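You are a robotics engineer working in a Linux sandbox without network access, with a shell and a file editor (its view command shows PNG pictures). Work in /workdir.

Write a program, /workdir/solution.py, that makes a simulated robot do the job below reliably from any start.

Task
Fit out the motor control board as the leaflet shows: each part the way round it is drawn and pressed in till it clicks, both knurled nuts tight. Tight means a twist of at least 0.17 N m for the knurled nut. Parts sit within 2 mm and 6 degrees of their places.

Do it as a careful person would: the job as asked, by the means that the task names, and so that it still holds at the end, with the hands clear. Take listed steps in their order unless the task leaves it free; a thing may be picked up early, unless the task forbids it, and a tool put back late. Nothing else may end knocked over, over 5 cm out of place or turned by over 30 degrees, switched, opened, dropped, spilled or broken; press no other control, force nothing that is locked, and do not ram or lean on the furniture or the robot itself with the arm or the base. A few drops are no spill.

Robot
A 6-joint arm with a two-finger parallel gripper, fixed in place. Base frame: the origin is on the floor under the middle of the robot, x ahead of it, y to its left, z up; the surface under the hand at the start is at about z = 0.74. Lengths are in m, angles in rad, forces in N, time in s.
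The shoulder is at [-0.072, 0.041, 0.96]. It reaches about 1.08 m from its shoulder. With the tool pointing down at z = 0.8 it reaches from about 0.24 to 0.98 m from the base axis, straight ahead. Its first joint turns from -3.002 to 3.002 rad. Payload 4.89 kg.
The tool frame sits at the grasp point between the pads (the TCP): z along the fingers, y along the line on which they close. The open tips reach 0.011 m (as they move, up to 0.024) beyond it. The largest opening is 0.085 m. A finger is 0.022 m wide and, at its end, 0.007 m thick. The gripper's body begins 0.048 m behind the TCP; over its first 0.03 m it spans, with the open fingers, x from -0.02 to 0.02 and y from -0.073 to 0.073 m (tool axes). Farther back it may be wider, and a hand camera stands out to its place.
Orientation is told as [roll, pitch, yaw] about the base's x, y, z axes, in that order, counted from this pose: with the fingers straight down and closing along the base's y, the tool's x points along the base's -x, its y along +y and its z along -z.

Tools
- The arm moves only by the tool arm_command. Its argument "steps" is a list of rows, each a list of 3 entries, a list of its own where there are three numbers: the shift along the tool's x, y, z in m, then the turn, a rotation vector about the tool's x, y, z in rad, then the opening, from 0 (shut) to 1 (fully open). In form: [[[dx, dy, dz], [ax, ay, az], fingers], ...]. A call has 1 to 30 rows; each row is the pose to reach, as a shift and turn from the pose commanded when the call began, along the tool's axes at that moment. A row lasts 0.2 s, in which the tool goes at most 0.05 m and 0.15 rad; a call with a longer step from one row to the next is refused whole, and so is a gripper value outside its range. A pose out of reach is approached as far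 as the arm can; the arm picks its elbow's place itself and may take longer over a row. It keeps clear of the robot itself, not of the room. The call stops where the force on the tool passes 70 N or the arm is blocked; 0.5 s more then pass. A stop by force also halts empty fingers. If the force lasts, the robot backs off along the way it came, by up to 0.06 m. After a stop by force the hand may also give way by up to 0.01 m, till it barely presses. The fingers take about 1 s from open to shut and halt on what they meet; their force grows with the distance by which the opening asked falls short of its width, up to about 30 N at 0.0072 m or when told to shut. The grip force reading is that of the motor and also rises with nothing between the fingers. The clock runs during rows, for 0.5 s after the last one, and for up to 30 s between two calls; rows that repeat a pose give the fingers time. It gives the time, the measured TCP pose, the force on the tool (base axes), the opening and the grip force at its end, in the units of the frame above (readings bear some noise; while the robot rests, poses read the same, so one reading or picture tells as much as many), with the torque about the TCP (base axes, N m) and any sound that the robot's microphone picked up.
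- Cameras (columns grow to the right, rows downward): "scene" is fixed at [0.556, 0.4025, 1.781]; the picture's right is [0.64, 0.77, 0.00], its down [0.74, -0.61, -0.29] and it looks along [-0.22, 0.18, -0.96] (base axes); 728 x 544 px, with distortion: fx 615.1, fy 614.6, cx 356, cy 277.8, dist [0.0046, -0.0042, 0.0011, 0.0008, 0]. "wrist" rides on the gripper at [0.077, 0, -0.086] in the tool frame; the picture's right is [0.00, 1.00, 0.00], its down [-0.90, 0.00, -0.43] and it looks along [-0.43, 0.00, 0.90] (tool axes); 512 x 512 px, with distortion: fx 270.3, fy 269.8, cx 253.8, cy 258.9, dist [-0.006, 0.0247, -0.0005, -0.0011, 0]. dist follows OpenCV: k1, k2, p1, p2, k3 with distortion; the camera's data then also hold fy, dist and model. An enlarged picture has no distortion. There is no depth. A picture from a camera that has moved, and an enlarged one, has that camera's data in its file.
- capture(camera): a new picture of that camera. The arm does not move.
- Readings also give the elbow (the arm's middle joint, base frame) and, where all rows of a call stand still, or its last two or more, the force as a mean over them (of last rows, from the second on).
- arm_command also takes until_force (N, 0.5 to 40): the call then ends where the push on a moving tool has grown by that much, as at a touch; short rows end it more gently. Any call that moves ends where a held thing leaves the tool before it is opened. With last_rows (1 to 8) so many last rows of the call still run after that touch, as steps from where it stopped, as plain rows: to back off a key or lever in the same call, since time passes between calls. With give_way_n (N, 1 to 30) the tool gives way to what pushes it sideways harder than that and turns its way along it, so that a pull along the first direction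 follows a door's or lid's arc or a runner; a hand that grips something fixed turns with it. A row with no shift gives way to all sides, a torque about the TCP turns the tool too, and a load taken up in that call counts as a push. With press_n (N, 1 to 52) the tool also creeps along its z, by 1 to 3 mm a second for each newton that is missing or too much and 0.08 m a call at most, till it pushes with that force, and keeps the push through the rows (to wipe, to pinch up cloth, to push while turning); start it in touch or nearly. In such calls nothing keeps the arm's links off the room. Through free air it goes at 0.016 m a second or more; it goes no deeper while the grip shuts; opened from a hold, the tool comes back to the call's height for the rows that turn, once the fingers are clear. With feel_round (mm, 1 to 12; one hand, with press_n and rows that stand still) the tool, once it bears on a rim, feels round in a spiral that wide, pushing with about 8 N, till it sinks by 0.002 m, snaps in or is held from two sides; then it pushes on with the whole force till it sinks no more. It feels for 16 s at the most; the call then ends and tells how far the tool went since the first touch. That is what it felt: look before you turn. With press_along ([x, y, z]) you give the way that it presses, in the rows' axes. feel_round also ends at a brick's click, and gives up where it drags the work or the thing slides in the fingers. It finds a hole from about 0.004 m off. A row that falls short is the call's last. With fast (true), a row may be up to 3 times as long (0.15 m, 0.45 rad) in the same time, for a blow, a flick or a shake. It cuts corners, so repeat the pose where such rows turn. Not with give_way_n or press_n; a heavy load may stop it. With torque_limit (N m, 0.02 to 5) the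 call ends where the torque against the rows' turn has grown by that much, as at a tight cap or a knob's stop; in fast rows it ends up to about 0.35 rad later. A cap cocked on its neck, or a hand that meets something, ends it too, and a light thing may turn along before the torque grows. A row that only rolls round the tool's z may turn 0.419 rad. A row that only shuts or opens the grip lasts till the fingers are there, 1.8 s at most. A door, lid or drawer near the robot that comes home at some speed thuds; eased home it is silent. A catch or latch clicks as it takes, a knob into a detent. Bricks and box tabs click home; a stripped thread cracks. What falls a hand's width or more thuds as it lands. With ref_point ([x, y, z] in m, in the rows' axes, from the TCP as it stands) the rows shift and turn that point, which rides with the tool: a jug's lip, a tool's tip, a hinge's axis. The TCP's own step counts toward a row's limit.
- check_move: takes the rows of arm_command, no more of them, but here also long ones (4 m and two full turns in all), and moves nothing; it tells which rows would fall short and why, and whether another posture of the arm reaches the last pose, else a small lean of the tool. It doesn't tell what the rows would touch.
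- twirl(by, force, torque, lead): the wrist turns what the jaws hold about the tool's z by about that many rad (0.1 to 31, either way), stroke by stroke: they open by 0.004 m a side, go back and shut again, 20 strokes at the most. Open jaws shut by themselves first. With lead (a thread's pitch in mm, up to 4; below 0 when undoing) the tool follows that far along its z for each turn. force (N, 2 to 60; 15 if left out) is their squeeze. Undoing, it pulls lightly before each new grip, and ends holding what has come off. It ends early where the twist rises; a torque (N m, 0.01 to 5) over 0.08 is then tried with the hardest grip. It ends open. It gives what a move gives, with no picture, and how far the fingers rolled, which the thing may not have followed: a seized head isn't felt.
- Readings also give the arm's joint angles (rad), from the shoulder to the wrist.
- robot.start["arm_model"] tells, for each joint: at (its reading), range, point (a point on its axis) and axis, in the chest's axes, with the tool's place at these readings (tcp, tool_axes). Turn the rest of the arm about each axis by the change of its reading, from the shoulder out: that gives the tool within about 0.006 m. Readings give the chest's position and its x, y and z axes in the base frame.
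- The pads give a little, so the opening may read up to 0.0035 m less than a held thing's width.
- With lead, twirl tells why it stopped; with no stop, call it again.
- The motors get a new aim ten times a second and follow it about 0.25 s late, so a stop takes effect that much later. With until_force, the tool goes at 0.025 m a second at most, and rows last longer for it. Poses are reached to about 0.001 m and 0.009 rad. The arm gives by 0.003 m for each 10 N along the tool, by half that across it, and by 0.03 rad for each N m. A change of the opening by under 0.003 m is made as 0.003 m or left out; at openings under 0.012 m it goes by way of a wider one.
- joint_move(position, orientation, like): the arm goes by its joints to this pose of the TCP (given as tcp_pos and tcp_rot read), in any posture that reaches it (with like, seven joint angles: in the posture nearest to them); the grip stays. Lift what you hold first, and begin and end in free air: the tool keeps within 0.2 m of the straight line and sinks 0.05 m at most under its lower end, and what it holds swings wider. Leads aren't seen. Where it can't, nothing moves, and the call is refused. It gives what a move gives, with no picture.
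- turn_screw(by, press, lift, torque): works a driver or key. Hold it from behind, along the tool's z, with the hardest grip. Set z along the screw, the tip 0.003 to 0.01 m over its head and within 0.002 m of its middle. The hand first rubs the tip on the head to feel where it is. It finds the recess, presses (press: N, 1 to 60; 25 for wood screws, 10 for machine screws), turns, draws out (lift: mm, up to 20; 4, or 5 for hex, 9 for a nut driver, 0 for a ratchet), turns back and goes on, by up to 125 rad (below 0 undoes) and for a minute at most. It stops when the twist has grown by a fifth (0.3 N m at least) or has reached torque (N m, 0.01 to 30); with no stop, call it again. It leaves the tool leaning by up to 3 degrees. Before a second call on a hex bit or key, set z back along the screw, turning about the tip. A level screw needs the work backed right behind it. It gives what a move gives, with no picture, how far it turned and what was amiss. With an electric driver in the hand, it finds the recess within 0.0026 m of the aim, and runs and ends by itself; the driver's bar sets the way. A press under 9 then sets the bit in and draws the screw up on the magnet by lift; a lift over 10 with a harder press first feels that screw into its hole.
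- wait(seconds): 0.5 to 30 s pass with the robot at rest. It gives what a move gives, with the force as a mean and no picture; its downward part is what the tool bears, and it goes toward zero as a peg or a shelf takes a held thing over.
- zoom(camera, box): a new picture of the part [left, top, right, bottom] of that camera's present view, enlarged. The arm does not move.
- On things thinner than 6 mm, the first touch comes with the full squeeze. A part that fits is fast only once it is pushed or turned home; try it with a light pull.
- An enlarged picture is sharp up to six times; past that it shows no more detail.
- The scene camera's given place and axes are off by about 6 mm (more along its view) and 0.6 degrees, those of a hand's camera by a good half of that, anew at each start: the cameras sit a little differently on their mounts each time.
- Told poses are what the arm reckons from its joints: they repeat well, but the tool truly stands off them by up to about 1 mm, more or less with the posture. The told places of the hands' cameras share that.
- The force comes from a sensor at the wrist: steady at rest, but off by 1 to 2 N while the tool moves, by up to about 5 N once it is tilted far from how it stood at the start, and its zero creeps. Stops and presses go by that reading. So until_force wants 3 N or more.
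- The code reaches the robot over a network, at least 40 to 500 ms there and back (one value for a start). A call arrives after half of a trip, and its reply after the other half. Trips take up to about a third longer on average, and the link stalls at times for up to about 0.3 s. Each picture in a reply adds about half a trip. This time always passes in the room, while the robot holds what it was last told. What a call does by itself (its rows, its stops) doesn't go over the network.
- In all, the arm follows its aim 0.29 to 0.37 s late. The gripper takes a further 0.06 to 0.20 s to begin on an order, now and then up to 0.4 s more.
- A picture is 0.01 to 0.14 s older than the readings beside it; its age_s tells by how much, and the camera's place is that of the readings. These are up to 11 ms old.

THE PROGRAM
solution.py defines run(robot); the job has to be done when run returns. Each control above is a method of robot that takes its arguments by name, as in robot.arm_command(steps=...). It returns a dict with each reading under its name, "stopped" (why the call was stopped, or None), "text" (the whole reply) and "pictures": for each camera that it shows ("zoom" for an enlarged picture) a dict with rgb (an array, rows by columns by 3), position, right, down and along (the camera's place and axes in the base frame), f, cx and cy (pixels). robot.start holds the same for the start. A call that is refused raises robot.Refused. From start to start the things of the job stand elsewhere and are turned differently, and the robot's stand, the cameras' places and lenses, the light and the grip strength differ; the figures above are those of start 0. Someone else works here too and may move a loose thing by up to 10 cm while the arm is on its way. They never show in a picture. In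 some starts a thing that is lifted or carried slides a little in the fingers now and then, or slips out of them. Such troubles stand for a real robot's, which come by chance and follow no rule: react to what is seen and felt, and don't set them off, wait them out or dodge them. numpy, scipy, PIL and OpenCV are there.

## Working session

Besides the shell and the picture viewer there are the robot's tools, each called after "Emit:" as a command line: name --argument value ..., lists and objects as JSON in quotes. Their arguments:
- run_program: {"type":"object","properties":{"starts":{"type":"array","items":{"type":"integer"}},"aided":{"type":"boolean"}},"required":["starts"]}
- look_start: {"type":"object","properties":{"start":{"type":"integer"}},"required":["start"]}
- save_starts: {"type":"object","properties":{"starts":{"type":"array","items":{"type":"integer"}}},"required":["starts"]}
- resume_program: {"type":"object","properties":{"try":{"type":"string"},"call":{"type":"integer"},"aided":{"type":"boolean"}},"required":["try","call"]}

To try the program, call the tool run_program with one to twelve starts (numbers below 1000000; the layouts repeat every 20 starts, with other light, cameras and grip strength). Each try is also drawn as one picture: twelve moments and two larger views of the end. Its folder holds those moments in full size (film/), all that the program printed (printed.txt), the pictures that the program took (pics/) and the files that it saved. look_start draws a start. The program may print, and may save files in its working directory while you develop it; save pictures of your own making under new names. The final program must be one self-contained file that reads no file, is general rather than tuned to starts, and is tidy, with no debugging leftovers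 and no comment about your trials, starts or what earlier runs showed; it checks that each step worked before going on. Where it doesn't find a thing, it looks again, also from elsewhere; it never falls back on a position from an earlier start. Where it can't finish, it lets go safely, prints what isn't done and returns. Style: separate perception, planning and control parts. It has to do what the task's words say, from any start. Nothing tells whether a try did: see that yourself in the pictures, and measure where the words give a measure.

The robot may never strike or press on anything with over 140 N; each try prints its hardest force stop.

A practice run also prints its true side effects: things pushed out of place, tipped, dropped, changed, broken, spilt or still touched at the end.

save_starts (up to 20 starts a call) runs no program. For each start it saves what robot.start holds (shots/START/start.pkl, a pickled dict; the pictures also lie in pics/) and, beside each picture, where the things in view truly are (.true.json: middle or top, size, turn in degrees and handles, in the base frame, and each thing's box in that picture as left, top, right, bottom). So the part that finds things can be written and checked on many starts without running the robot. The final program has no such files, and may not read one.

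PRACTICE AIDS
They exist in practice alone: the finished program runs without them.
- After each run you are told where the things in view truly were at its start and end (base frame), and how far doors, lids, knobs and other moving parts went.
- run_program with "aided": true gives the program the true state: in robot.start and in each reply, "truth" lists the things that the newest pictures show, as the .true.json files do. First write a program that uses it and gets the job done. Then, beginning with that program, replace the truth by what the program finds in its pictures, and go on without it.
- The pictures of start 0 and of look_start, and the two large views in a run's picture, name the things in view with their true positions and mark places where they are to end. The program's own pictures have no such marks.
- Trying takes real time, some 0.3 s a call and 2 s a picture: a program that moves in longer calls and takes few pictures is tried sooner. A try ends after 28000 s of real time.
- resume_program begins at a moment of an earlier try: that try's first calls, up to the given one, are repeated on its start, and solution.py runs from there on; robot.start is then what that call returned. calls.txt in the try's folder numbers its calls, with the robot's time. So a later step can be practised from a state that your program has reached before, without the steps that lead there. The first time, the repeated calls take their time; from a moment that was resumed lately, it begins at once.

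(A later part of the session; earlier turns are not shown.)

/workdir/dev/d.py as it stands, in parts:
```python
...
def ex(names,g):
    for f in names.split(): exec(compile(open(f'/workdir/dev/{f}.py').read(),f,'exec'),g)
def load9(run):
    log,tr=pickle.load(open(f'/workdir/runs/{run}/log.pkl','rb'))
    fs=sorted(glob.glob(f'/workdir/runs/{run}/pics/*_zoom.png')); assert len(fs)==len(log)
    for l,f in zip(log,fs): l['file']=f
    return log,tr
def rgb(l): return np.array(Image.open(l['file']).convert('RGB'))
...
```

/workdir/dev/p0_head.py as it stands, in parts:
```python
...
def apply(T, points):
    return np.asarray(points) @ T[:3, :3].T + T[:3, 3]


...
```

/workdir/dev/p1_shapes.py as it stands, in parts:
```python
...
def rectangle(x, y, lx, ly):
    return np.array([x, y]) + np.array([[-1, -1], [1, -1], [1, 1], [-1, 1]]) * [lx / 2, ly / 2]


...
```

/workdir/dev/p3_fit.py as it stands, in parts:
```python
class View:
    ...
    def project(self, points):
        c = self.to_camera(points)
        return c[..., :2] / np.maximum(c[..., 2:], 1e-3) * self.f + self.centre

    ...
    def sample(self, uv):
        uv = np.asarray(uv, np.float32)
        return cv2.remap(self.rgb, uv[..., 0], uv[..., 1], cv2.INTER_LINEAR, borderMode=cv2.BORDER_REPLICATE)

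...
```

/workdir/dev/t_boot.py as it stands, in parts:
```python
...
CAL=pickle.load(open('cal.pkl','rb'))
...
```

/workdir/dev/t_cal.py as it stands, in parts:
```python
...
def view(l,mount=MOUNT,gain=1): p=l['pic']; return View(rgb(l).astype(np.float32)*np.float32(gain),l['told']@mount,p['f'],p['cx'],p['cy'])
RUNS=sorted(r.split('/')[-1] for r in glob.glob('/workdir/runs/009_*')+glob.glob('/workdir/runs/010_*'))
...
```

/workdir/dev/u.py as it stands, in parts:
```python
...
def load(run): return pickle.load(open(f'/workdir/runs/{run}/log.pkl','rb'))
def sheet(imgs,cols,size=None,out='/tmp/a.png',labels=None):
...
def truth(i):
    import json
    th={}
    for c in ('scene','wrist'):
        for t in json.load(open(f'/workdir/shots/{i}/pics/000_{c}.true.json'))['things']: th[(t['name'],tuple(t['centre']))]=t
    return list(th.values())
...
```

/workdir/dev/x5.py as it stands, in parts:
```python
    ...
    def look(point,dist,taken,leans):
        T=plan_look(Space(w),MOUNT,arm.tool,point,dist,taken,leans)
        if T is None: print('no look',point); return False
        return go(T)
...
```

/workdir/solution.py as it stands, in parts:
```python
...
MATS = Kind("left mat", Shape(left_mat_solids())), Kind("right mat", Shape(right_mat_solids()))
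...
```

```bash
cd /workdir/dev; for f in u.py d.py t_dev.py t_cal.py t_boot.py t_lab.py t_col.py t_pal.py t_plan.py; do echo "#### $f"; cat $f; done
```

```text
#### u.py
import pickle, numpy as np, cv2, sys, glob
from PIL import Image, ImageDraw
def load(run): return pickle.load(open(f'/workdir/runs/{run}/log.pkl','rb'))
def sheet(imgs,cols,size=None,out='/tmp/a.png',labels=None):
    imgs=[Image.fromarray(np.ascontiguousarray(i)) if not isinstance(i,Image.Image) else i for i in imgs]
    if size: imgs=[i.resize((size,int(size*i.height/i.width)),Image.LANCZOS) for i in imgs]
    w=max(i.width for i in imgs); h=max(i.height for i in imgs)
    W=Image.new('RGB',(w*cols,h*((len(imgs)+cols-1)//cols)))
    for k,i in enumerate(imgs):
        W.paste(i,((k%cols)*w,(k//cols)*h))
        if labels is not None: ImageDraw.Draw(W).text(((k%cols)*w+3,(k//cols)*h+3),str(labels[k]),fill=(255,255,0),stroke_width=1,stroke_fill=(0,0,0))
    W.save(out)
def proj(pic,P):
    d=np.asarray(P)-pic['position']; z=d@pic['along']; x=d@pic['right']/z; y=d@pic['down']/z
    if 'dist' in pic:
        k1,k2,p1,p2,_=pic['dist']; r=x*x+y*y; s=1+k1*r+k2*r*r
        x,y=x*s+2*p1*x*y+p2*(r+2*x*x),y*s+p1*(r+2*y*y)+2*p2*x*y
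    return np.stack([pic['f']*x+pic['cx'],pic.get('fy',pic['f'])*y+pic['cy']],-1)
def ortho(pic,c,ex,ey,w,h,res):
    u=(np.arange(int(w/res))+.5)*res-w/2; v=h/2-(np.arange(int(h/res))+.5)*res
    P=np.array(c)+u[None,:,None]*np.array(ex)+v[:,None,None]*np.array(ey)
    m=proj(pic,P).astype(np.float32)
    return cv2.remap(pic['rgb'],m[...,0],m[...,1],cv2.INTER_CUBIC)
def truth(i):
    import json
    th={}
    for c in ('scene','wrist'):
        for t in json.load(open(f'/workdir/shots/{i}/pics/000_{c}.true.json'))['things']: th[(t['name'],tuple(t['centre']))]=t
    return list(th.values())
def start(i): return pickle.load(open(f'/workdir/shots/{i}/start.pkl','rb'))
def grid(img,w,h,res,step,c=(0,0),lab=2):
    im=Image.fromarray(img); d=ImageDraw.Draw(im,'RGBA')
    for k in range(int(np.ceil((c[0]-w/2)/step)),int((c[0]+w/2)/step)+1):
        u=(k*step-c[0]+w/2)/res-.5; d.line([(u,0),(u,im.height)],fill=(255,255,255,110 if k%lab==0 else 45))
        if k%lab==0: d.text((u+2,0),f'{k*step*1000:.0f}',fill=(255,255,0),stroke_width=1,stroke_fill=(0,0,0))
    for k in range(int(np.ceil((c[1]-h/2)/step)),int((c[1]+h/2)/step)+1):
        u=(c[1]+h/2-k*step)/res-.5; d.line([(0,u),(im.width,u)],fill=(255,255,255,110 if k%lab==0 else 45))
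        if k%lab==0: d.text((0,u),f'{k*step*1000:.0f}',fill=(255,255,0),stroke_width=1,stroke_fill=(0,0,0))
    return np.array(im)
def gam(im,g=.55): return (255*(im/255.)**g).astype(np.uint8)
#### d.py
import glob,json,time,sys
from u import *
def ex(names,g):
    for f in names.split(): exec(compile(open(f'/workdir/dev/{f}.py').read(),f,'exec'),g)
def load9(run):
    log,tr=pickle.load(open(f'/workdir/runs/{run}/log.pkl','rb'))
    fs=sorted(glob.glob(f'/workdir/runs/{run}/pics/*_zoom.png')); assert len(fs)==len(log)
    for l,f in zip(log,fs): l['file']=f
    return log,tr
def rgb(l): return np.array(Image.open(l['file']).convert('RGB'))
np.set_printoptions(precision=2,suppress=True,linewidth=170)
#### t_dev.py
from u import *
def camT(pic):
    C=np.c_[pic['right'],pic['down'],pic['along']]; U,_,V=np.linalg.svd(C); return pose(U@V,pic['position'])
def mkview(pic,X=np.eye(4),gain=1): return View(pic['rgb'].astype(np.float32)*np.float32(gain),camT(pic)@X,pic['f'],pic['cx'],pic['cy'])
def overlay(shape,T,view,rad=None,size=500,g=.7,pixel=None,more=()):
    c=apply(T,shape.middle); rad=rad or shape.radius*1.2
    v=view.around(c,rad,pixel or 1e-5); k=size/max(v.size)
    im=gam(np.clip(cv2.resize(v.rgb,None,fx=k,fy=k,interpolation=cv2.INTER_CUBIC),0,255),g)
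    for s,t in [(shape,T),*more]:
        e=Edges(s,t,v)
        for u in (v.project(e.points)+.5)*k-.5: cv2.circle(im,(int(round(u[0]*16)),int(round(u[1]*16))),14,(255,0,255),-1,cv2.LINE_AA,4)
    return im
def tune(build,P,free,groups,pixel,rounds=4,width=1.5,pri=3.):
    """groups: list of (pose, [views]); every view gets its own shift, every group its own pose"""
    P=dict(P); P0=dict(P); st=[[T.copy(),np.zeros((len(V),3))] for T,V in groups]
    for it in range(rounds):
        S=Shape(build(P)); D=[(Shape(build({**P,k:P[k]+.01})).quads-S.quads)/.01 for k in free]
        m=len(free); Hs=np.eye(m)/pri**2; gs=-np.array([P[k]-P0[k] for k in free])/pri**2
        for s,(T,V) in zip(st,groups):
            f=refine(S,s[0],V,[pixel],slips=s[1],slack=.5*MM); s[0],s[1]=f.T,f.slips
            n=m+6+3*len(V); H=np.zeros((n,n)); g=np.zeros(n); H[m+6:,m+6:]=np.eye(n-m-6)/(.5*MM)**2; g[m+6:]=-s[1].ravel()/(.5*MM)**2
            H[m:m+6,m:m+6]+=np.eye(6)
            piv=apply(f.T,S.middle)
            for k,v in enumerate(V):
                e=Edges(S,shifted(f.T,f.slips[k]),v.around(piv,S.radius+9*pixel,pixel))
                if len(e.points)<5: continue
                J=np.zeros((len(e.points),n)); J[:,m:m+6]=e.slopes(piv); J[:,m+6+3*k:m+9+3*k]=J[:,m:m+3]
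                fa,ed,sh=e.source
                for j,d in enumerate(D):
                    J[:,j]=np.sum(((d[fa,ed]*(1-sh[:,None])+d[fa,(ed+1)%4]*sh[:,None])@f.T[:3,:3].T)*J[:,m:m+3],1)
                o,w=e.pull(np.zeros(len(J)),width); w=w*.3
                H+=(J*w[:,None]).T@J; g+=J.T@(w*o)*(1+.8/width**2)
            K=H[:m,m:]@np.linalg.inv(H[m:,m:]); Hs+=H[:m,:m]-K@H[m:,:m]; gs+=g[:m]-K@g[m:]
        x=np.linalg.solve(Hs,gs)
        for k,d in zip(free,x): P[k]+=d
    sd=np.sqrt(np.diag(np.linalg.inv(Hs)))
    print(' '.join(f'{k}={P[k]:.2f}'+(f'(±{s:.1f})' if s>.1 else '') for k,s in zip(free,sd)))
    return P,st
#### t_cal.py
from d import *
ex('p0_head p1_shapes p2_models t_colour0 p3_fit p4_cal p5_space p7_arm t_dev',globals())
def view(l,mount=MOUNT,gain=1): p=l['pic']; return View(rgb(l).astype(np.float32)*np.float32(gain),l['told']@mount,p['f'],p['cx'],p['cy'])
RUNS=sorted(r.split('/')[-1] for r in glob.glob('/workdir/runs/009_*')+glob.glob('/workdir/runs/010_*'))
if __name__=='__main__':
  out={}
  for run in RUNS:
    L,tr=load9(run); b=[t for t in tr if 'chassis' in t['name']][0]; B0=flat_pose([*b['centre'][:2],.74],b['yaw']*DEG)
    bv=[[view(l)] for l in L if l['tag']=='board']; P=[l for l in L if l['tag']=='pad']
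    for pv in (P[2:],P[:2]):
        t=time.time(); cam,B=calibrate(MOUNT,B0,bv,[view(l) for l in pv],pv[0]['gap'])
        print(run,'X',(cam-MOUNT)[:3,3]*1e3,rotvec(cam[:3,:3]@MOUNT[:3,:3].T)*1e3,'B',(B-B0)[:3,3]*1e3,'rms %.2f'%calibrate.res[8:].std(),calibrate.fit.T[:3,3]*1e3,'%.1fs'%(time.time()-t))
    out[run]=(cam,B)
  pickle.dump(out,open('cal.pkl','wb'))
#### t_boot.py
__name__='x'; exec(open('/workdir/dev/t_cal.py').read())
ex('p6_grasp',globals())
CAL=pickle.load(open('cal.pkl','rb'))
KN={'motor driver':DRIVER,'processor card':PROCESSOR,'terminal block':TERMINAL,'relay':RELAY,'radio card':RADIO,'flat fuse':FUSES[0],'fan bridge':BRIDGE}
def edge_score(S,T,V,sl,px): return np.mean([Edges(S,shifted(T,s),v.around(apply(T,S.middle),S.radius+9*px,px)).support() for v,s in zip(V,sl)])
def groups(L):
    d={}
    for l in L:
        if isinstance(l['tag'],dict): d.setdefault(tuple(l['tag']['centre']),[]).append(l)
    return list(d.values())
if len(sys.argv)>1 and sys.argv[1] in '01':
  out={}
  for run in RUNS[int(sys.argv[1])::2]:
    L,tr=load9(run)
    for g in groups(L):
        t=g[0]['tag']; K=KN[t['name']]; S=K.shape; V=[view(l,CAL[run][0]) for l in g]; k=3 if K is BRIDGE else 1
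        c=np.array(t['centre'])+[0,0,.001]; res=[]
        cands=[rot(EZ*(t['yaw']*DEG+y))@rot(EX*s*t['tilt']*DEG)@rot(EZ*z) for y in(0,np.pi) for s in((1,-1) if t['tilt']%180 else(1,)) for z in((0,np.pi/2,-np.pi/2) if K in(RELAY,TERMINAL,DRIVER,BRIDGE) and t['tilt']%180 else (0,))]
        if K in(RELAY,TERMINAL,DRIVER,BRIDGE): cands+=[rot(EZ*np.pi/2)@R for R in cands]
        for R in cands:
            f=refine(S,pose(R,c-R@S.middle),V,np.array([.8,.5,.4])*MM*k,slack=.5*MM); res.append((edge_score(S,f.T,V,f.slips,.3*MM*k),f))
        res.sort(key=lambda r:-r[0]); r2=[]
        for s,f in res[:4]:
            f=refine(S,f.T,V,np.array([.3,.2,.15])*MM*k,slack=.5*MM); r2.append((edge_score(S,f.T,V,f.slips,.15*MM*k),f))
        s,f=max(r2,key=lambda r:r[0]); e=(apply(f.T,S.middle)-t['centre'])*1e3
        print(run,t['name'],t['tilt'],'%.2f'%s,e,'%.0f'%(np.arccos(f.T[2,2])/DEG),'%.2f'%(np.abs(f.slips).max()*1e3),flush=True)
        out[run,tuple(t['centre'])]=(t,f.T,f.slips,s,e)
  pickle.dump(out,open(f'boot{sys.argv[1]}.pkl','wb'))
#### t_lab.py
import sys; sys.argv=sys.argv[:1]
exec(open('/workdir/dev/t_boot.py').read())
BO={**pickle.load(open('boot0.pkl','rb')),**pickle.load(open('boot1.pkl','rb'))}
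rng=np.random.default_rng(0); data={}; poses={}
def take(run,K,T,v,n,tag,k=3):
    ids,_=render(K.shape,T,v); m=np.where(ids>=0,K.shape.material[ids],-1)
    for a in np.unique(m[m>=0]):
        e=ndimage.binary_erosion(m==a,np.ones((k,k))); c=v.rgb[e]
        if len(c): data.setdefault((run,K.name,a,tag),[]).append(c[rng.integers(len(c),size=max(1,int(n*len(c)/(m>=0).sum()) if tag=='part' else min(n,len(c))))])
for run in RUNS:
    L,tr=load9(run); cam,B=CAL[run]
    for g in groups(L):
        t,T,sl,s,e=BO[run,tuple(g[0]['tag']['centre'])]; K=KN[t['name']]; k=3 if K is BRIDGE else 1
        if s<.78: print('bad',run,t); continue
        V=[view(l,cam) for l in g]; f=refine(K.shape,T,V,np.array([.4,.25,.15,.15])*MM*k,slack=.5*MM)
        if K is FUSES[0]:
            c=V[0].sample(V[0].project(apply(f.T,[[[0,0,.006]]])))[0,0]; K=FUSES[1] if c[2]>c[0] else FUSES[0] if c[1]>.6*c[0] else FUSES[2]
        poses[run,tuple(t['centre'])]=(K.name,f.T)
        for v,s in zip(V,f.slips): take(run,K,shifted(f.T,s),v.around(apply(f.T,K.shape.middle),K.shape.radius,.2*MM*k),600,'part')
        if K is RADIO: A=flat_pose([*f.T[:2,3],B[2,3]],yaw_of(f.T))@pose(p=[-.055,-.067,0])
    for l in L[:4]:
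        v=view(l,cam); f=refine(BOARD.shape,B,[v],np.array([.6,.4])*MM); take(run,BOARD,f.T,v,300,'fix')
    W=[view(l,cam) for l in L if l['tag']=='wide']; mats=[]
    for K,T,V in((MATS[0],A,W[:4]),(MATS[1],A@pose(p=[.49,0,0]),W[4:])):
        V=[View(v.rgb[:300],v.camera,v.f,*v.centre) for v in V]
        f=refine(K.shape,T,V,np.array([6,6,4,4,3,2,1.5,1.2,1])*MM,(T,stiffness([.1,.1,.001],[.002,.002,1]))); mats.append(f.T)
        e=inv(A)@f.T; print(run,K.name,e[:3,3]*1e3,'%.1f'%(yaw_of(e)/DEG),'%.2f'%edge_score(K.shape,f.T,V,f.slips,1.2*MM))
    poses[run]=mats
    for l in L:
        if isinstance(l['tag'],dict):
            v=view(l,cam).around(l['tag']['centre'],.04,.4*MM); uv=rng.uniform(3,v.size-4,(1,150,2)); c=v.sample(uv)[0]
            P=v.on_plane(uv[0],.748); near=np.min([np.linalg.norm(P-t['centre'],axis=1)-.6*max(t['size'])-.012 for t in tr],0)>0
            ins=[np.max(np.abs(apply(inv(T),P))[:,:2]-[.12,.11],1) for T in mats]; d=np.min(ins,0); loc=apply(inv(A),P)
            data.setdefault((run,'table',WOOD,'bg'),[]).append(c[near&(d>.008)&(loc[:,1]<.12)&(loc[:,0]>-.14)])
            for K,T in zip(MATS,mats): near&=Boxes.of(K.shape.boxes[1:]).at(T).distance(P[:,None]).min(1)>.008
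            data.setdefault((run,'table',MAT,'bg'),[]).append(c[near&(d<-.016)])
            v.blockers=[(k.shape,T) for key,(n,T) in ((a,b) for a,b in poses.items() if a[0]==run) for k in PART_KINDS if k.name==n]
            for K,T in zip(MATS,mats):
                ids,_=render(K.shape,T,v); e=ndimage.binary_erosion((ids>=0)&(K.shape.material[ids]==WHITE),np.ones((3,3))); c=v.rgb[e]
                if len(c): data.setdefault((run,'holder',WHITE,'bg'),[]).append(c[rng.integers(len(c),size=len(c)//30)])
data={k:np.concatenate(v) for k,v in data.items()}
pickle.dump((data,poses),open('lab.pkl','wb'))
for run in RUNS: print(run,*[np.percentile(data[run,'table',m,'bg'],[10,50,90],axis=0).round().astype(int).tolist() for m in(MAT,WOOD)])
#### t_col.py
from d import *
ex('p0_head p1_shapes',globals())
data,poses=pickle.load(open('lab.pkl','rb'))
names='WOOD MAT WHITE BLACK GREEN ORANGE PURPLE BLUE NAVY RED YELLOW GOLD METAL PCB CLOTH PAD SKY CARD'.split()
gain={r:np.array([110,128,117])/np.median(v,0) for (r,k,m,t),v in data.items() if k=='table' and m==MAT}
D={}
for (r,k,m,t),v in data.items(): D.setdefault((m,'board' if k=='board' else 'holder' if k=='holder' else 'part'),[]).append(v*gain[r])
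D={k:np.concatenate(v) for k,v in D.items()}
if __name__=='__main__':
  im=[];lab=[]
  for (m,t),c in sorted(D.items()):
    c=c[np.random.permutation(len(c))[:4000]]; l=np.log(c+12); a=np.full((220,440,3),60,np.uint8)
    x=l[:,0]-l[:,1]; y=l[:,2]-l[:,1]; 
    cv2.line(a,(90,0),(90,220),(90,90,90)); cv2.line(a,(0,110),(220,110),(90,90,90)); cv2.line(a,(220,0),(220,220),(255,255,255))
    a[np.clip(110-y*65,0,219).astype(int),np.clip(90+x*65,0,219).astype(int)]=gam(np.clip(c,0,255))
    a[np.clip(219-(l.mean(1)-2.6)*65,0,219).astype(int),np.clip(225+np.hypot(x,y)*100,0,439).astype(int)]=gam(np.clip(c,0,255))
    im.append(a); lab.append(f'{names[m]} {t} {len(D[m,t])} {np.median(c,0).round()}')
  sheet(im,4,labels=lab)
#### t_pal.py
import sys; sys.argv=sys.argv[:1]
exec(open('/workdir/dev/t_boot.py').read())
exec(open('/workdir/dev/t_col.py').read().split("ex('p0_head p1_shapes',globals())")[1])
rng=np.random.default_rng(0); X={CARD:[],CLOTH:[],PAD:[],'padblack':[]}
for run in RUNS:
    L,tr=load9(run); cam,B=CAL[run]; A=poses[run][0]
    for l in L:
        if l['tag']=='wide':
            v=view(l,cam,gain[run]); v=View(v.rgb[:295],v.camera,v.f,*v.centre)
            ids,_=render(LEAFLET.shape,A@pose(p=[.2575,.143,0]),v); e=ndimage.binary_erosion(ids>=0,np.ones((15,15))); c=v.rgb[e]
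            c=c[np.ptp(np.log(c+12),axis=1)<.12]; c=c[c.mean(1)>70]
            if len(c): X[CARD].append(c[rng.integers(len(c),size=len(c)//100)])
            P=apply(inv(A),v.on_plane(np.stack(np.meshgrid(np.arange(512),np.arange(295)),-1),.76)); lg=np.log(v.rgb+12)
            e=ndimage.binary_opening((P[...,0]<-.16)&(lg[...,1]-lg[...,0]>.4)&(np.abs(lg[...,2]-lg[...,1])<.2),np.ones((9,9))); c=v.rgb[e]
            if len(c): X[CLOTH].append(c[rng.integers(len(c),size=len(c)//50)])
        if l['tag']=='pad':
            v=view(l,cam,gain[run]); S=pads_shape(l['gap']); ids,_=render(S,l['told'],v)
            for m,k in((PAD,PAD),(BLACK,'padblack')):
                c=v.rgb[ndimage.binary_erosion((ids>=0)&(S.material[ids]==m),np.ones((5,5)))]; X[k].append(c[rng.integers(len(c),size=100)])
for k in X: X[k]=np.concatenate(X[k]); print(k,len(X[k]),np.percentile(X[k],[5,50,95],axis=0).round().tolist())
def draw(c,n): return c[rng.integers(len(c),size=n)]
from scipy.cluster.vq import kmeans2
pal={}
for m,name in enumerate(names):
    sets=[v for (a,t),v in D.items() if a==m]
    if m==GOLD: sets=[D[GOLD,'part']]*3+[D[GOLD,'board']]
    if m==GREEN: sets=[D[GREEN,'part']]*2+[D[GREEN,'board']]
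    if m in(RED,YELLOW,ORANGE,SKY): sets=[D[m,'part']]*2+[D[m,'board']]
    if m in X: sets=[X[m]]
    c=np.concatenate([draw(s,3000) for s in sets]); l=np.log(np.maximum(c,0)+12)
    if m in(WOOD,MAT):
        ch=l-l[:,1:2]; ok=np.abs(ch-np.median(ch,0)).max(1)<.08; c,l=c[ok],l[ok]
    F=np.c_[np.arcsinh((l[:,0]-l[:,1])/.25),np.arcsinh((l[:,2]-l[:,1])/.25),l.mean(1)*.9]
    k={WOOD:3,MAT:3,CARD:2,CLOTH:3,PAD:3,WHITE:4,BLACK:5,METAL:6}.get(m,6)
    best=min((kmeans2(F,k,minit='++',seed=s) for s in range(5)),key=lambda r:((F-r[0][r[1]])**2).sum())
    a=sorted(((np.exp(l[best[1]==i].mean(0))-12).round().astype(int).tolist(),round(float(np.mean(best[1]==i)),2)) for i in range(k))
    print(name,a); pal[m]=a
pickle.dump((pal,X),open('pal.pkl','wb'))
#### t_plan.py
import time
for f in 'p0_head p1_shapes p2_models t_colour0 p3_fit p5_space p6_grasp t_world'.split(): exec(open(f'/workdir/dev/{f}.py').read())
np.set_printoptions(precision=3,suppress=True,linewidth=160)
w=World(); B=Thing(BOARD,flat_pose([.638,.335,.74],-np.pi/2)); w.all=[B,Thing(MATS[0],B.T@pose(p=[-.245,.01,0])),Thing(MATS[1],B.T@pose(p=[.245,.01,0]))]
spots=[apply(B.T,[x,y,0]) for y in(-.2,-.16) for x in(0,-.1,.1)]
for kind,down in((DRIVER,(0,0,1)),(DRIVER,(0,1,.14)),(TERMINAL,(0,1,0)),(FUSES[0],(0,1,-.05)),(FUSES[2],(0,0,1)),(RELAY,(1,0,0)),(PROCESSOR,(0,1,.245)),(NUT,(0,0,-1)),(BRIDGE,(0,0,-1)),(RADIO,(0,1,0))):
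    t=Thing(kind,rest_pose(kind.shape,down,np.array([.45,.5,.74]),1.)); place=B.T@[p for k,p in PLACES if k is kind][0]
    for i in range(4):
        t0=time.time(); m=MovePlanner(w,t,place,spots).plan()
        if m is None: print(kind.name,None,time.time()-t0); break
        a,b=t.T@m.hold,m.goal@m.hold
        print(kind.name,'%.1fs'%(time.time()-t0),'w %.1f %.1f'%(m.width*1e3,m.opening*1e3),'tip',apply(m.hold,[0,0,finger_tip(m.width)])*1e3,'lean %.0f %.0f'%(np.sign(a[2,0])*lean_of(a)/DEG,np.sign(b[2,0])*lean_of(b)/DEG),m.fits,m.turns_left,'%.2f'%m.cost,m.back)
        if m.fits: break
        t.T=m.goal
```

View /workdir/start0/pics/000_scene.png

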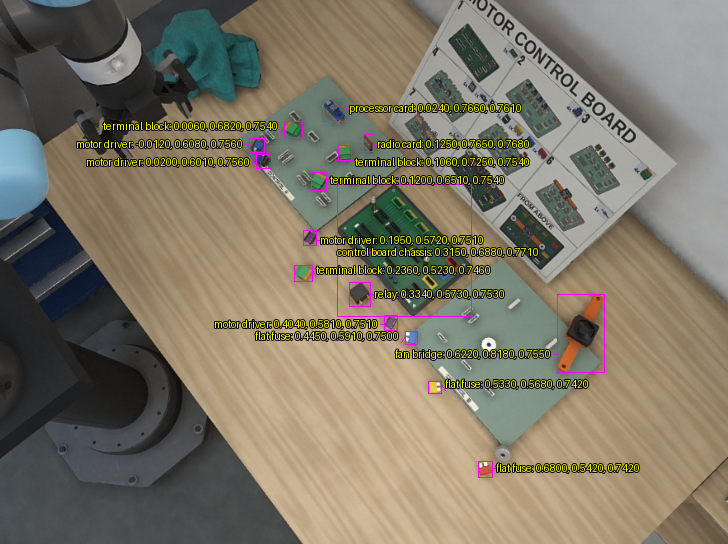

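```bash
cd /workdir/dev; cat > /tmp/q.py <<'E'
import sys; sys.path.insert(0,'/workdir/dev')
from d import *
L,tr=load9('009_start0')
W=[l for l in L if l['tag']=='wide']
sheet([rgb(l) for l in W],4,size=440)
for i in range(20):
    t=truth(i)
    print(i,' '.join(f"{x['name'].split()[0][:4]}:{x['tilt']:.0f}" for x in sorted(t,key=lambda x:x['name'])))
E
python3 /tmp/q.py
```

```text
0 cont:0 fan:5 flat:87 flat:87 flat:87 moto:98 moto:98 moto:180 moto:180 proc:0 radi:0 rela:90 term:90 term:90 term:90 term:90
1 cont:0 fan:0 flat:87 flat:87 flat:87 moto:180 moto:90 moto:98 moto:98 proc:0 radi:0 rela:90 term:90 term:90 term:90 term:90
2 cont:0 fan:7 flat:87 flat:87 flat:87 moto:126 moto:98 moto:98 moto:180 proc:104 radi:0 rela:90 term:60 term:90 term:90 term:90
3 cont:0 fan:0 flat:87 flat:87 flat:87 moto:180 moto:103 moto:98 moto:180 proc:104 radi:0 rela:96 term:90 term:90 term:90 term:90
4 cont:0 fan:10 flat:87 flat:113 flat:87 moto:180 moto:180 moto:98 moto:98 proc:0 radi:0 rela:90 term:90 term:90 term:90 term:90
5 cont:0 fan:0 flat:87 flat:180 flat:87 moto:103 moto:98 moto:98 moto:180 proc:104 radi:0 rela:0 term:90 term:90 term:90 term:90
6 cont:0 fan:7 flat:87 flat:87 flat:87 moto:0 moto:180 moto:180 moto:98 proc:104 radi:0 rela:90 term:90 term:90 term:90 term:90
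7 cont:0 fan:5 flat:87 flat:87 flat:87 moto:180 moto:178 moto:98 moto:180 proc:104 radi:0 rela:90 term:0 term:90 term:90 term:90
8 cont:0 fan:0 flat:87 flat:87 flat:87 moto:98 moto:98 moto:180 moto:98 proc:104 radi:0 rela:90 term:90 term:90 term:90 term:90
9 cont:0 fan:5 flat:87 flat:87 flat:87 moto:180 moto:180 moto:98 moto:98 proc:0 radi:0 rela:0 term:90 term:90 term:0 term:90
10 cont:0 fan:6 flat:87 flat:87 flat:87 moto:98 moto:180 moto:180 moto:98 proc:104 radi:0 rela:90 term:90 term:90 term:90 term:90
11 cont:0 fan:0 flat:87 flat:87 flat:87 moto:180 moto:180 moto:98 moto:180 proc:0 radi:0 rela:90 term:90 term:0 term:90 term:90
12 cont:0 fan:0 flat:87 flat:87 flat:87 moto:180 moto:103 moto:98 moto:180 proc:104 radi:0 rela:90 term:0 term:90 term:90 term:90
13 cont:0 fan:0 flat:87 flat:87 flat:87 moto:180 moto:126 moto:98 moto:180 proc:104 radi:0 rela:90 term:90 term:0 term:90 term:90
14 cont:0 fan:11 flat:87 flat:87 flat:87 moto:180 moto:180 moto:98 moto:180 proc:0 radi:0 rela:90 term:90 term:90 term:0 term:90
15 cont:0 fan:13 flat:87 flat:87 flat:68 moto:180 moto:180 moto:98 moto:180 proc:104 radi:0 rela:97 term:90 term:90 term:90 term:90
16 cont:0 fan:0 flat:87 flat:180 flat:112 moto:98 moto:98 moto:180 moto:103 proc:0 radi:0 rela:114 term:90 term:90 term:90 term:90
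17 cont:0 fan:0 flat:87 flat:87 flat:87 moto:180 moto:180 moto:180 moto:98 proc:104 radi:0 rela:90 term:90 term:90 term:90 term:90
18 cont:0 fan:6 flat:87 flat:87 flat:87 moto:98 moto:180 moto:180 moto:98 proc:104 radi:0 rela:100 term:90 term:90 term:90 term:90
19 cont:0 fan:12 flat:87 flat:87 flat:112 moto:98 moto:98 moto:180 moto:98 proc:0 radi:0 rela:90 term:90 term:90 term:90 term:90
```

View /tmp/a.png

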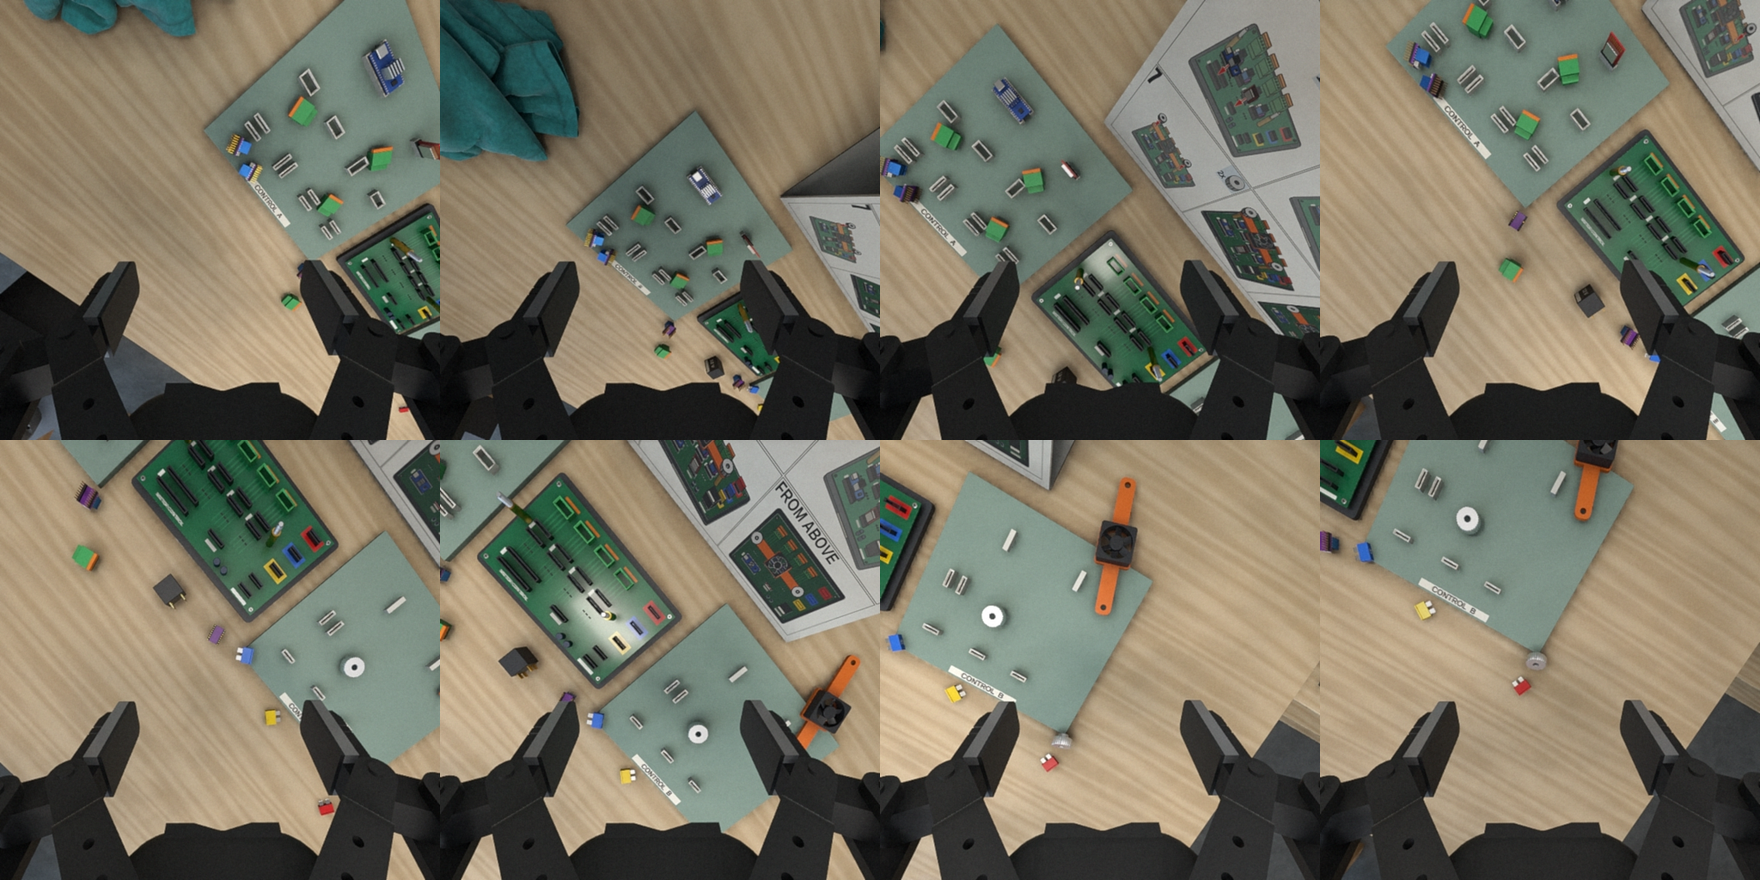

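```bash
cd /workdir/dev; python3 - <<'E'
import pickle
pal,X=pickle.load(open('pal.pkl','rb'))
names='WOOD MAT WHITE BLACK GREEN ORANGE PURPLE BLUE NAVY RED YELLOW GOLD METAL PCB CLOTH PAD SKY CARD'.split()
for m,a in pal.items(): print(names[m],' '.join(f'{tuple(c)}:{w}' for c,w in a).replace(', ',','))
E
cat > p3_colour.py <<'E'


# ======================================================================================
# Perception: colours, cameras, and fitting the models to pictures.
# ======================================================================================

# How each material looks from shade to glare, once the picture is balanced on the table's wood.
PALETTE = {
    WOOD: ((95, 85, 68), (136, 121, 96), (161, 143, 114), (184, 165, 133)),
    MAT: ((62, 74, 67), (89, 105, 96), (108, 126, 116), (126, 146, 133)),
    WHITE: ((58, 60, 57), (92, 93, 88), (149, 150, 144), (175, 176, 170), (208, 209, 203)),
    BLACK: ((10, 17, 14), (16, 16, 16), (25, 25, 26), (38, 34, 29), (40, 41, 42), (60, 61, 62)),
    GREEN: ((7, 39, 15), (21, 58, 31), (42, 97, 56), (50, 120, 66), (67, 145, 86), (80, 145, 95)),
    ORANGE: ((96, 55, 27), (152, 83, 30), (160, 108, 72), (180, 107, 58), (198, 110, 48)),
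    PURPLE: ((48, 33, 55), (59, 31, 73), (93, 46, 117), (99, 66, 117), (109, 62, 132)),
    BLUE: ((7, 21, 46), (33, 53, 76), (20, 50, 95), (35, 80, 141), (52, 112, 185), (71, 139, 212)),
    NAVY: ((19, 37, 76), (22, 33, 57), (30, 50, 100), (42, 65, 119), (63, 76, 114)),
    RED: ((83, 35, 31), (100, 18, 16), (146, 24, 22), (163, 49, 49), (179, 86, 83)),
    YELLOW: ((99, 86, 27), (162, 137, 11), (189, 174, 91), (193, 165, 43), (200, 185, 57)),
    GOLD: ((30, 32, 14), (55, 50, 18), (80, 56, 22), (110, 88, 35), (147, 120, 55), (210, 185, 110)),
    METAL: ((40, 40, 37), (72, 78, 73), (105, 92, 80), (111, 114, 114), (150, 151, 150), (190, 192, 190),
            (240, 240, 238)),
    PCB: ((8, 42, 24), (14, 65, 39), (38, 93, 63), (48, 89, 65), (68, 100, 79), (100, 122, 105), (173, 184, 169)),
    CLOTH: ((16, 45, 45), (22, 70, 72), (40, 94, 95), (54, 102, 104)),
    PAD: ((28, 28, 27), (62, 62, 57), (86, 88, 88)),
    SKY: ((32, 73, 142), (36, 48, 79), (55, 97, 175), (87, 115, 179), (140, 155, 190)),
    CARD: ((91, 93, 90), (130, 132, 128), (168, 170, 165)),
}
CHROMA_BINS, LIGHT_BINS = 65, 14


def colour_cell(rgb):
    """The number of a colour's cell in a grid of red to green, blue to green and brightness."""
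    r, g, b = np.moveaxis(np.log(np.maximum(rgb, 0) + 12), -1, 0)
    i, j = (np.clip(np.arcsinh(4 * (c - g)) * 12 + 32.5, 0, CHROMA_BINS - 1).astype(np.int32) for c in (r, b))
    return (i * CHROMA_BINS + j) * LIGHT_BINS + np.clip(((r + g + b) / 3 - 2.5) * 4.4, 0, LIGHT_BINS - 1).astype(np.int32)


def colour_table():
    """For each cell and material, how likely the material is to show that colour."""
    chroma = np.sinh((np.arange(CHROMA_BINS) - 32) / 12) / 4
    light = (np.arange(LIGHT_BINS) + 0.5) / 4.4 + 2.5
    red, blue, light = (a.ravel() for a in np.meshgrid(chroma, chroma, light, indexing="ij"))
    table = np.zeros((len(red), len(PALETTE)), np.float32)
    for material, colours in PALETTE.items():
        for r, g, b in np.log(np.array(colours) + 12.0):
            level, saturation = (r + g + b) / 3, np.hypot(r - g, b - g)
            width = 0.015 + 1.5 / np.exp(level) + (0 if material in (WOOD, MAT) else 0.01 + 0.1 * saturation)
            far = ((red - r + g) ** 2 + (blue - b + g) ** 2) / width ** 2 + ((light - level) / 0.25) ** 2
            table[:, material] += (1 + far / 6) ** -4.5 / width ** 2 / len(colours)
    return table + 0.003


LIKELIHOOD = colour_table()
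ANY_COLOUR = LIKELIHOOD.mean(1)
SHARE = LIKELIHOOD / (LIKELIHOOD + ANY_COLOUR[:, None])


def material_share(colours, material):
    """From 0 to 1: how well the colours go with the material."""
    return SHARE[colour_cell(colours), material]


def balance(pictures):
    """Channel gains that give the table's wood, the commonest colour in the pictures, its usual look."""
    colours = np.concatenate([cv2.blur(rgb, (3, 3))[::3, ::3].reshape(-1, 3) for rgb in pictures]).astype(float)
    colours = colours[(colours.min(1) > 35) & (colours.max(1) < 250)]
    chroma = np.log(colours[:, ::2] / colours[:, 1:2])
    counts, reds, blues = np.histogram2d(*chroma.T, bins=40, range=((0.0, 0.32), (-0.45, -0.1)))
    i, j = np.unravel_index(ndimage.gaussian_filter(counts, 1.5).argmax(), counts.shape)
    wood = np.median(colours[np.hypot(*(chroma - [reds[i], blues[j]]).T) < 0.04], 0)
    return (np.array([164, 146, 116]) / wood).astype(np.float32)
E
cat > /tmp/q.py <<'E'
import os; os.chdir('/workdir/dev')
import sys; sys.path.insert(0,'/workdir/dev')
from d import *
ex('p0_head p1_shapes p3_colour',globals())
data,poses=pickle.load(open('lab.pkl','rb'))
names='WOOD MAT WHITE BLACK GREEN ORANGE PURPLE BLUE NAVY RED YELLOW GOLD METAL PCB CLOTH PAD SKY CARD'.split()
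gain={}
for (r,k,m,t),v in data.items():
    if k=='table' and m==MAT:
        L,_=load9(r); g=balance([rgb(l)[:300] for l in L if l['tag']=='wide']); g2=balance([rgb(l)[:300] for l in L if l['tag']=='board']); gain[r]=g
        print(r,g,g2/g,np.median(v,0)*g,np.median(data[r,'table',WOOD,'bg'],0)*g)
D={}
for (r,k,m,t),v in data.items(): D.setdefault((m,'board' if k=='board' else 'holder' if k=='holder' else 'part'),[]).append(v*gain[r])
for (m,t),v in sorted(D.items()):
    c=colour_cell(np.concatenate(v)); p=LIKELIHOOD[c]
    print(names[m],t,'share %.2f'%SHARE[c,m].mean(),'vs wood %.1f mat %.1f'%tuple(np.log((.9*p[:,m]/(.75*p[:,b]+.25*ANY_COLOUR[c])+.1)).mean() for b in(WOOD,MAT)),[ (names[i],round(float(np.mean(p.argmax(1)==i)),2)) for i in np.argsort(-np.bincount(p.argmax(1),minlength=18))[:3]])
E
OMP_NUM_THREADS=1 python3 /tmp/q.py
```

```text
WOOD (136,123,99):0.27 (161,142,112):0.33 (182,164,134):0.4
MAT (89,106,97):0.26 (108,126,116):0.41 (125,144,131):0.34
WHITE (55,59,55):0.14 (91,93,87):0.17 (149,150,144):0.3 (204,205,198):0.39
BLACK (10,19,15):0.09 (23,16,26):0.02 (24,25,26):0.21 (40,35,29):0.14 (58,59,60):0.54
GREEN (7,39,15):0.07 (21,58,31):0.15 (41,66,42):0.04 (42,97,56):0.18 (67,145,86):0.39 (76,141,91):0.16
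ORANGE (96,55,27):0.08 (152,83,30):0.17 (160,108,72):0.12 (180,107,58):0.27 (193,164,141):0.03 (198,110,48):0.33
PURPLE (48,33,55):0.05 (59,31,73):0.2 (93,46,117):0.29 (99,66,117):0.18 (106,98,106):0.02 (109,62,132):0.26
BLUE (7,21,46):0.09 (33,53,76):0.24 (35,80,141):0.42 (48,55,67):0.06 (71,139,212):0.18 (99,46,45):0.0
NAVY (19,37,76):0.11 (22,33,57):0.12 (35,42,54):0.05 (42,65,119):0.47 (63,76,114):0.16 (132,134,134):0.1
RED (83,35,31):0.22 (102,97,92):0.05 (103,68,50):0.05 (146,24,22):0.09 (163,49,49):0.44 (179,86,83):0.15
YELLOW (99,86,27):0.09 (162,137,11):0.14 (189,174,91):0.12 (193,165,43):0.48 (197,191,57):0.13 (214,214,176):0.04
GOLD (26,48,11):0.16 (55,53,18):0.09 (59,26,25):0.05 (80,56,22):0.31 (100,105,96):0.04 (147,120,55):0.35
METAL (34,53,89):0.02 (40,40,37):0.06 (79,95,85):0.11 (111,83,66):0.04 (111,114,114):0.38 (182,184,182):0.4
PCB (14,65,39):0.08 (38,93,63):0.3 (48,89,65):0.25 (68,100,79):0.21 (96,115,99):0.08 (173,184,169):0.08
CLOTH (16,45,45):0.1 (40,94,95):0.74 (54,102,104):0.17
PAD (28,28,27):0.35 (62,62,57):0.38 (86,88,88):0.27
SKY (32,73,142):0.17 (36,48,79):0.09 (55,97,175):0.49 (57,58,74):0.04 (87,115,179):0.15 (155,163,183):0.06
CARD (91,93,90):0.22 (168,170,165):0.78
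009_start0 [1.01 1.02 1.02] [1.08 1.09 1.1 ] [105.95 124.54 114.13] [170.29 152.44 123.63]
009_start12 [1.06 1.05 1.06] [1.01 1.01 1.02] [104.35 123.17 114.  ] [158.02 139.9  111.96]
009_start15 [0.87 0.93 1.01] [0.92 0.93 0.92] [114.02 131.41 119.3 ] [156.84 139.36 111.47]
009_start16 [1.05 1.07 1.07] [0.97 0.98 0.98] [106.28 125.27 116.55] [171.87 154.12 124.69]
009_start19 [0.89 0.87 0.89] [1.13 1.13 1.14] [111.63 129.09 118.19] [155.77 138.33 110.53]
009_start2 [0.73 0.73 0.69] [1.08 1.1  1.1 ] [109.01 123.58 111.51] [157.42 139.93 111.63]
009_start4 [0.79 0.82 0.81] [0.99 0.99 1.01] [110.41 128.94 116.26] [158.11 142.34 114.07]
009_start5 [0.93 0.89 0.88] [1.02 1.03 1.02] [102.47 120.93 109.84] [150.6  134.73 107.82]
009_start7 [0.92 0.94 0.91] [1.04 1.05 1.06] [ 98.65 115.57 104.21] [155.1  137.68 108.55]
009_start8 [0.87 0.92 0.99] [1.13 1.12 1.12] [105.14 122.36 109.79] [154.19 138.56 110.51]
WOOD part share 0.94 vs wood 0.2 mat 4.1 [('WOOD', 0.99), ('MAT', 0.0), ('METAL', 0.0)]
MAT part share 0.93 vs wood 4.0 mat 0.2 [('MAT', 0.98), ('WOOD', 0.0), ('RED', 0.0)]
WHITE board share 0.87 vs wood 3.2 mat 3.1 [('WHITE', 0.54), ('CARD', 0.33), ('METAL', 0.11)]
WHITE holder share 0.79 vs wood 2.7 mat 2.1 [('CARD', 0.31), ('WHITE', 0.3), ('PAD', 0.23)]
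WHITE part share 0.82 vs wood 2.7 mat 2.7 [('CARD', 0.37), ('WHITE', 0.36), ('PAD', 0.13)]
BLACK board share 0.80 vs wood 2.9 mat 2.7 [('BLACK', 0.6), ('PAD', 0.27), ('MAT', 0.03)]
BLACK part share 0.82 vs wood 2.8 mat 2.9 [('BLACK', 0.63), ('PAD', 0.28), ('PURPLE', 0.03)]
GREEN board share 0.93 vs wood 3.8 mat 3.8 [('GREEN', 0.96), ('PCB', 0.04), ('GOLD', 0.0)]
GREEN part share 0.93 vs wood 3.9 mat 3.9 [('GREEN', 0.95), ('PCB', 0.05), ('GOLD', 0.0)]
ORANGE board share 0.90 vs wood 3.6 mat 3.8 [('ORANGE', 0.92), ('WOOD', 0.04), ('METAL', 0.02)]
ORANGE part share 0.94 vs wood 4.0 mat 4.0 [('ORANGE', 0.98), ('GOLD', 0.01), ('WOOD', 0.0)]
PURPLE part share 0.93 vs wood 4.1 mat 4.1 [('PURPLE', 0.98), ('BLACK', 0.0), ('METAL', 0.0)]
BLUE part share 0.88 vs wood 3.5 mat 3.5 [('BLUE', 0.86), ('NAVY', 0.09), ('BLACK', 0.02)]
NAVY part share 0.82 vs wood 3.1 mat 3.1 [('NAVY', 0.75), ('SKY', 0.13), ('CARD', 0.04)]
RED board share 0.83 vs wood 3.3 mat 3.3 [('RED', 0.86), ('PAD', 0.06), ('WHITE', 0.05)]
RED part share 0.91 vs wood 3.8 mat 3.9 [('RED', 0.94), ('ORANGE', 0.03), ('METAL', 0.02)]
YELLOW board share 0.87 vs wood 3.4 mat 3.5 [('YELLOW', 0.8), ('GOLD', 0.13), ('WOOD', 0.04)]
YELLOW part share 0.91 vs wood 3.8 mat 3.8 [('YELLOW', 0.89), ('GOLD', 0.09), ('PCB', 0.01)]
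GOLD board share 0.70 vs wood 2.0 mat 2.1 [('GOLD', 0.43), ('GREEN', 0.37), ('YELLOW', 0.17)]
GOLD part share 0.81 vs wood 3.0 mat 3.1 [('GOLD', 0.7), ('ORANGE', 0.09), ('YELLOW', 0.09)]
METAL board share 0.76 vs wood 2.4 mat 2.3 [('CARD', 0.48), ('METAL', 0.18), ('PAD', 0.15)]
METAL part share 0.65 vs wood 1.8 mat 1.4 [('CARD', 0.31), ('WHITE', 0.2), ('MAT', 0.18)]
PCB board share 0.89 vs wood 3.5 mat 3.1 [('PCB', 0.7), ('GREEN', 0.2), ('MAT', 0.06)]
SKY board share 0.84 vs wood 3.2 mat 3.2 [('SKY', 0.6), ('BLUE', 0.23), ('NAVY', 0.11)]
SKY part share 0.87 vs wood 3.3 mat 3.3 [('SKY', 0.7), ('NAVY', 0.21), ('BLUE', 0.05)]
```

```bash
cd /workdir/dev; sed -i 's/t_colour0/p3_colour/' t_cal.py t_plan.py; cat > /tmp/q.py <<'E'
import os; os.chdir('/workdir/dev')
import sys; sys.path.insert(0,'/workdir/dev')
exec(open('t_boot.py').read())
data,poses=pickle.load(open('lab.pkl','rb'))
ims=[];labs=[]
for run in RUNS[:6]:
    L,tr=load9(run); cam,B=CAL[run]; W=[view(l,cam) for l in L if l['tag']=='wide']
    for K,T in zip(MATS,poses[run]):
        c=apply(T,[0,0,.012]); v=min(W,key=lambda v:np.linalg.norm(v.project(c)-[256,180]))
        g=np.arange(-.135,.135,.0006); P=apply(T,np.stack([*np.meshgrid(g,-g),np.full((len(g),len(g)),.0167)],-1))
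        im=np.clip(v.sample(v.project(P)),0,255).astype(np.uint8)
        for b in K.shape.boxes[1:]:
            cv2.rectangle(im,(int((b[0,0]+.135)/.0006),int((.135-b[0,1])/.0006)),(int((b[1,0]+.135)/.0006),int((.135-b[1,1])/.0006)),(255,0,255),1)
        ims.append(im); labs.append(run)
sheet(ims,4,labels=labs)
E
OMP_NUM_THREADS=1 python3 /tmp/q.py
```

```text
(no output)
```

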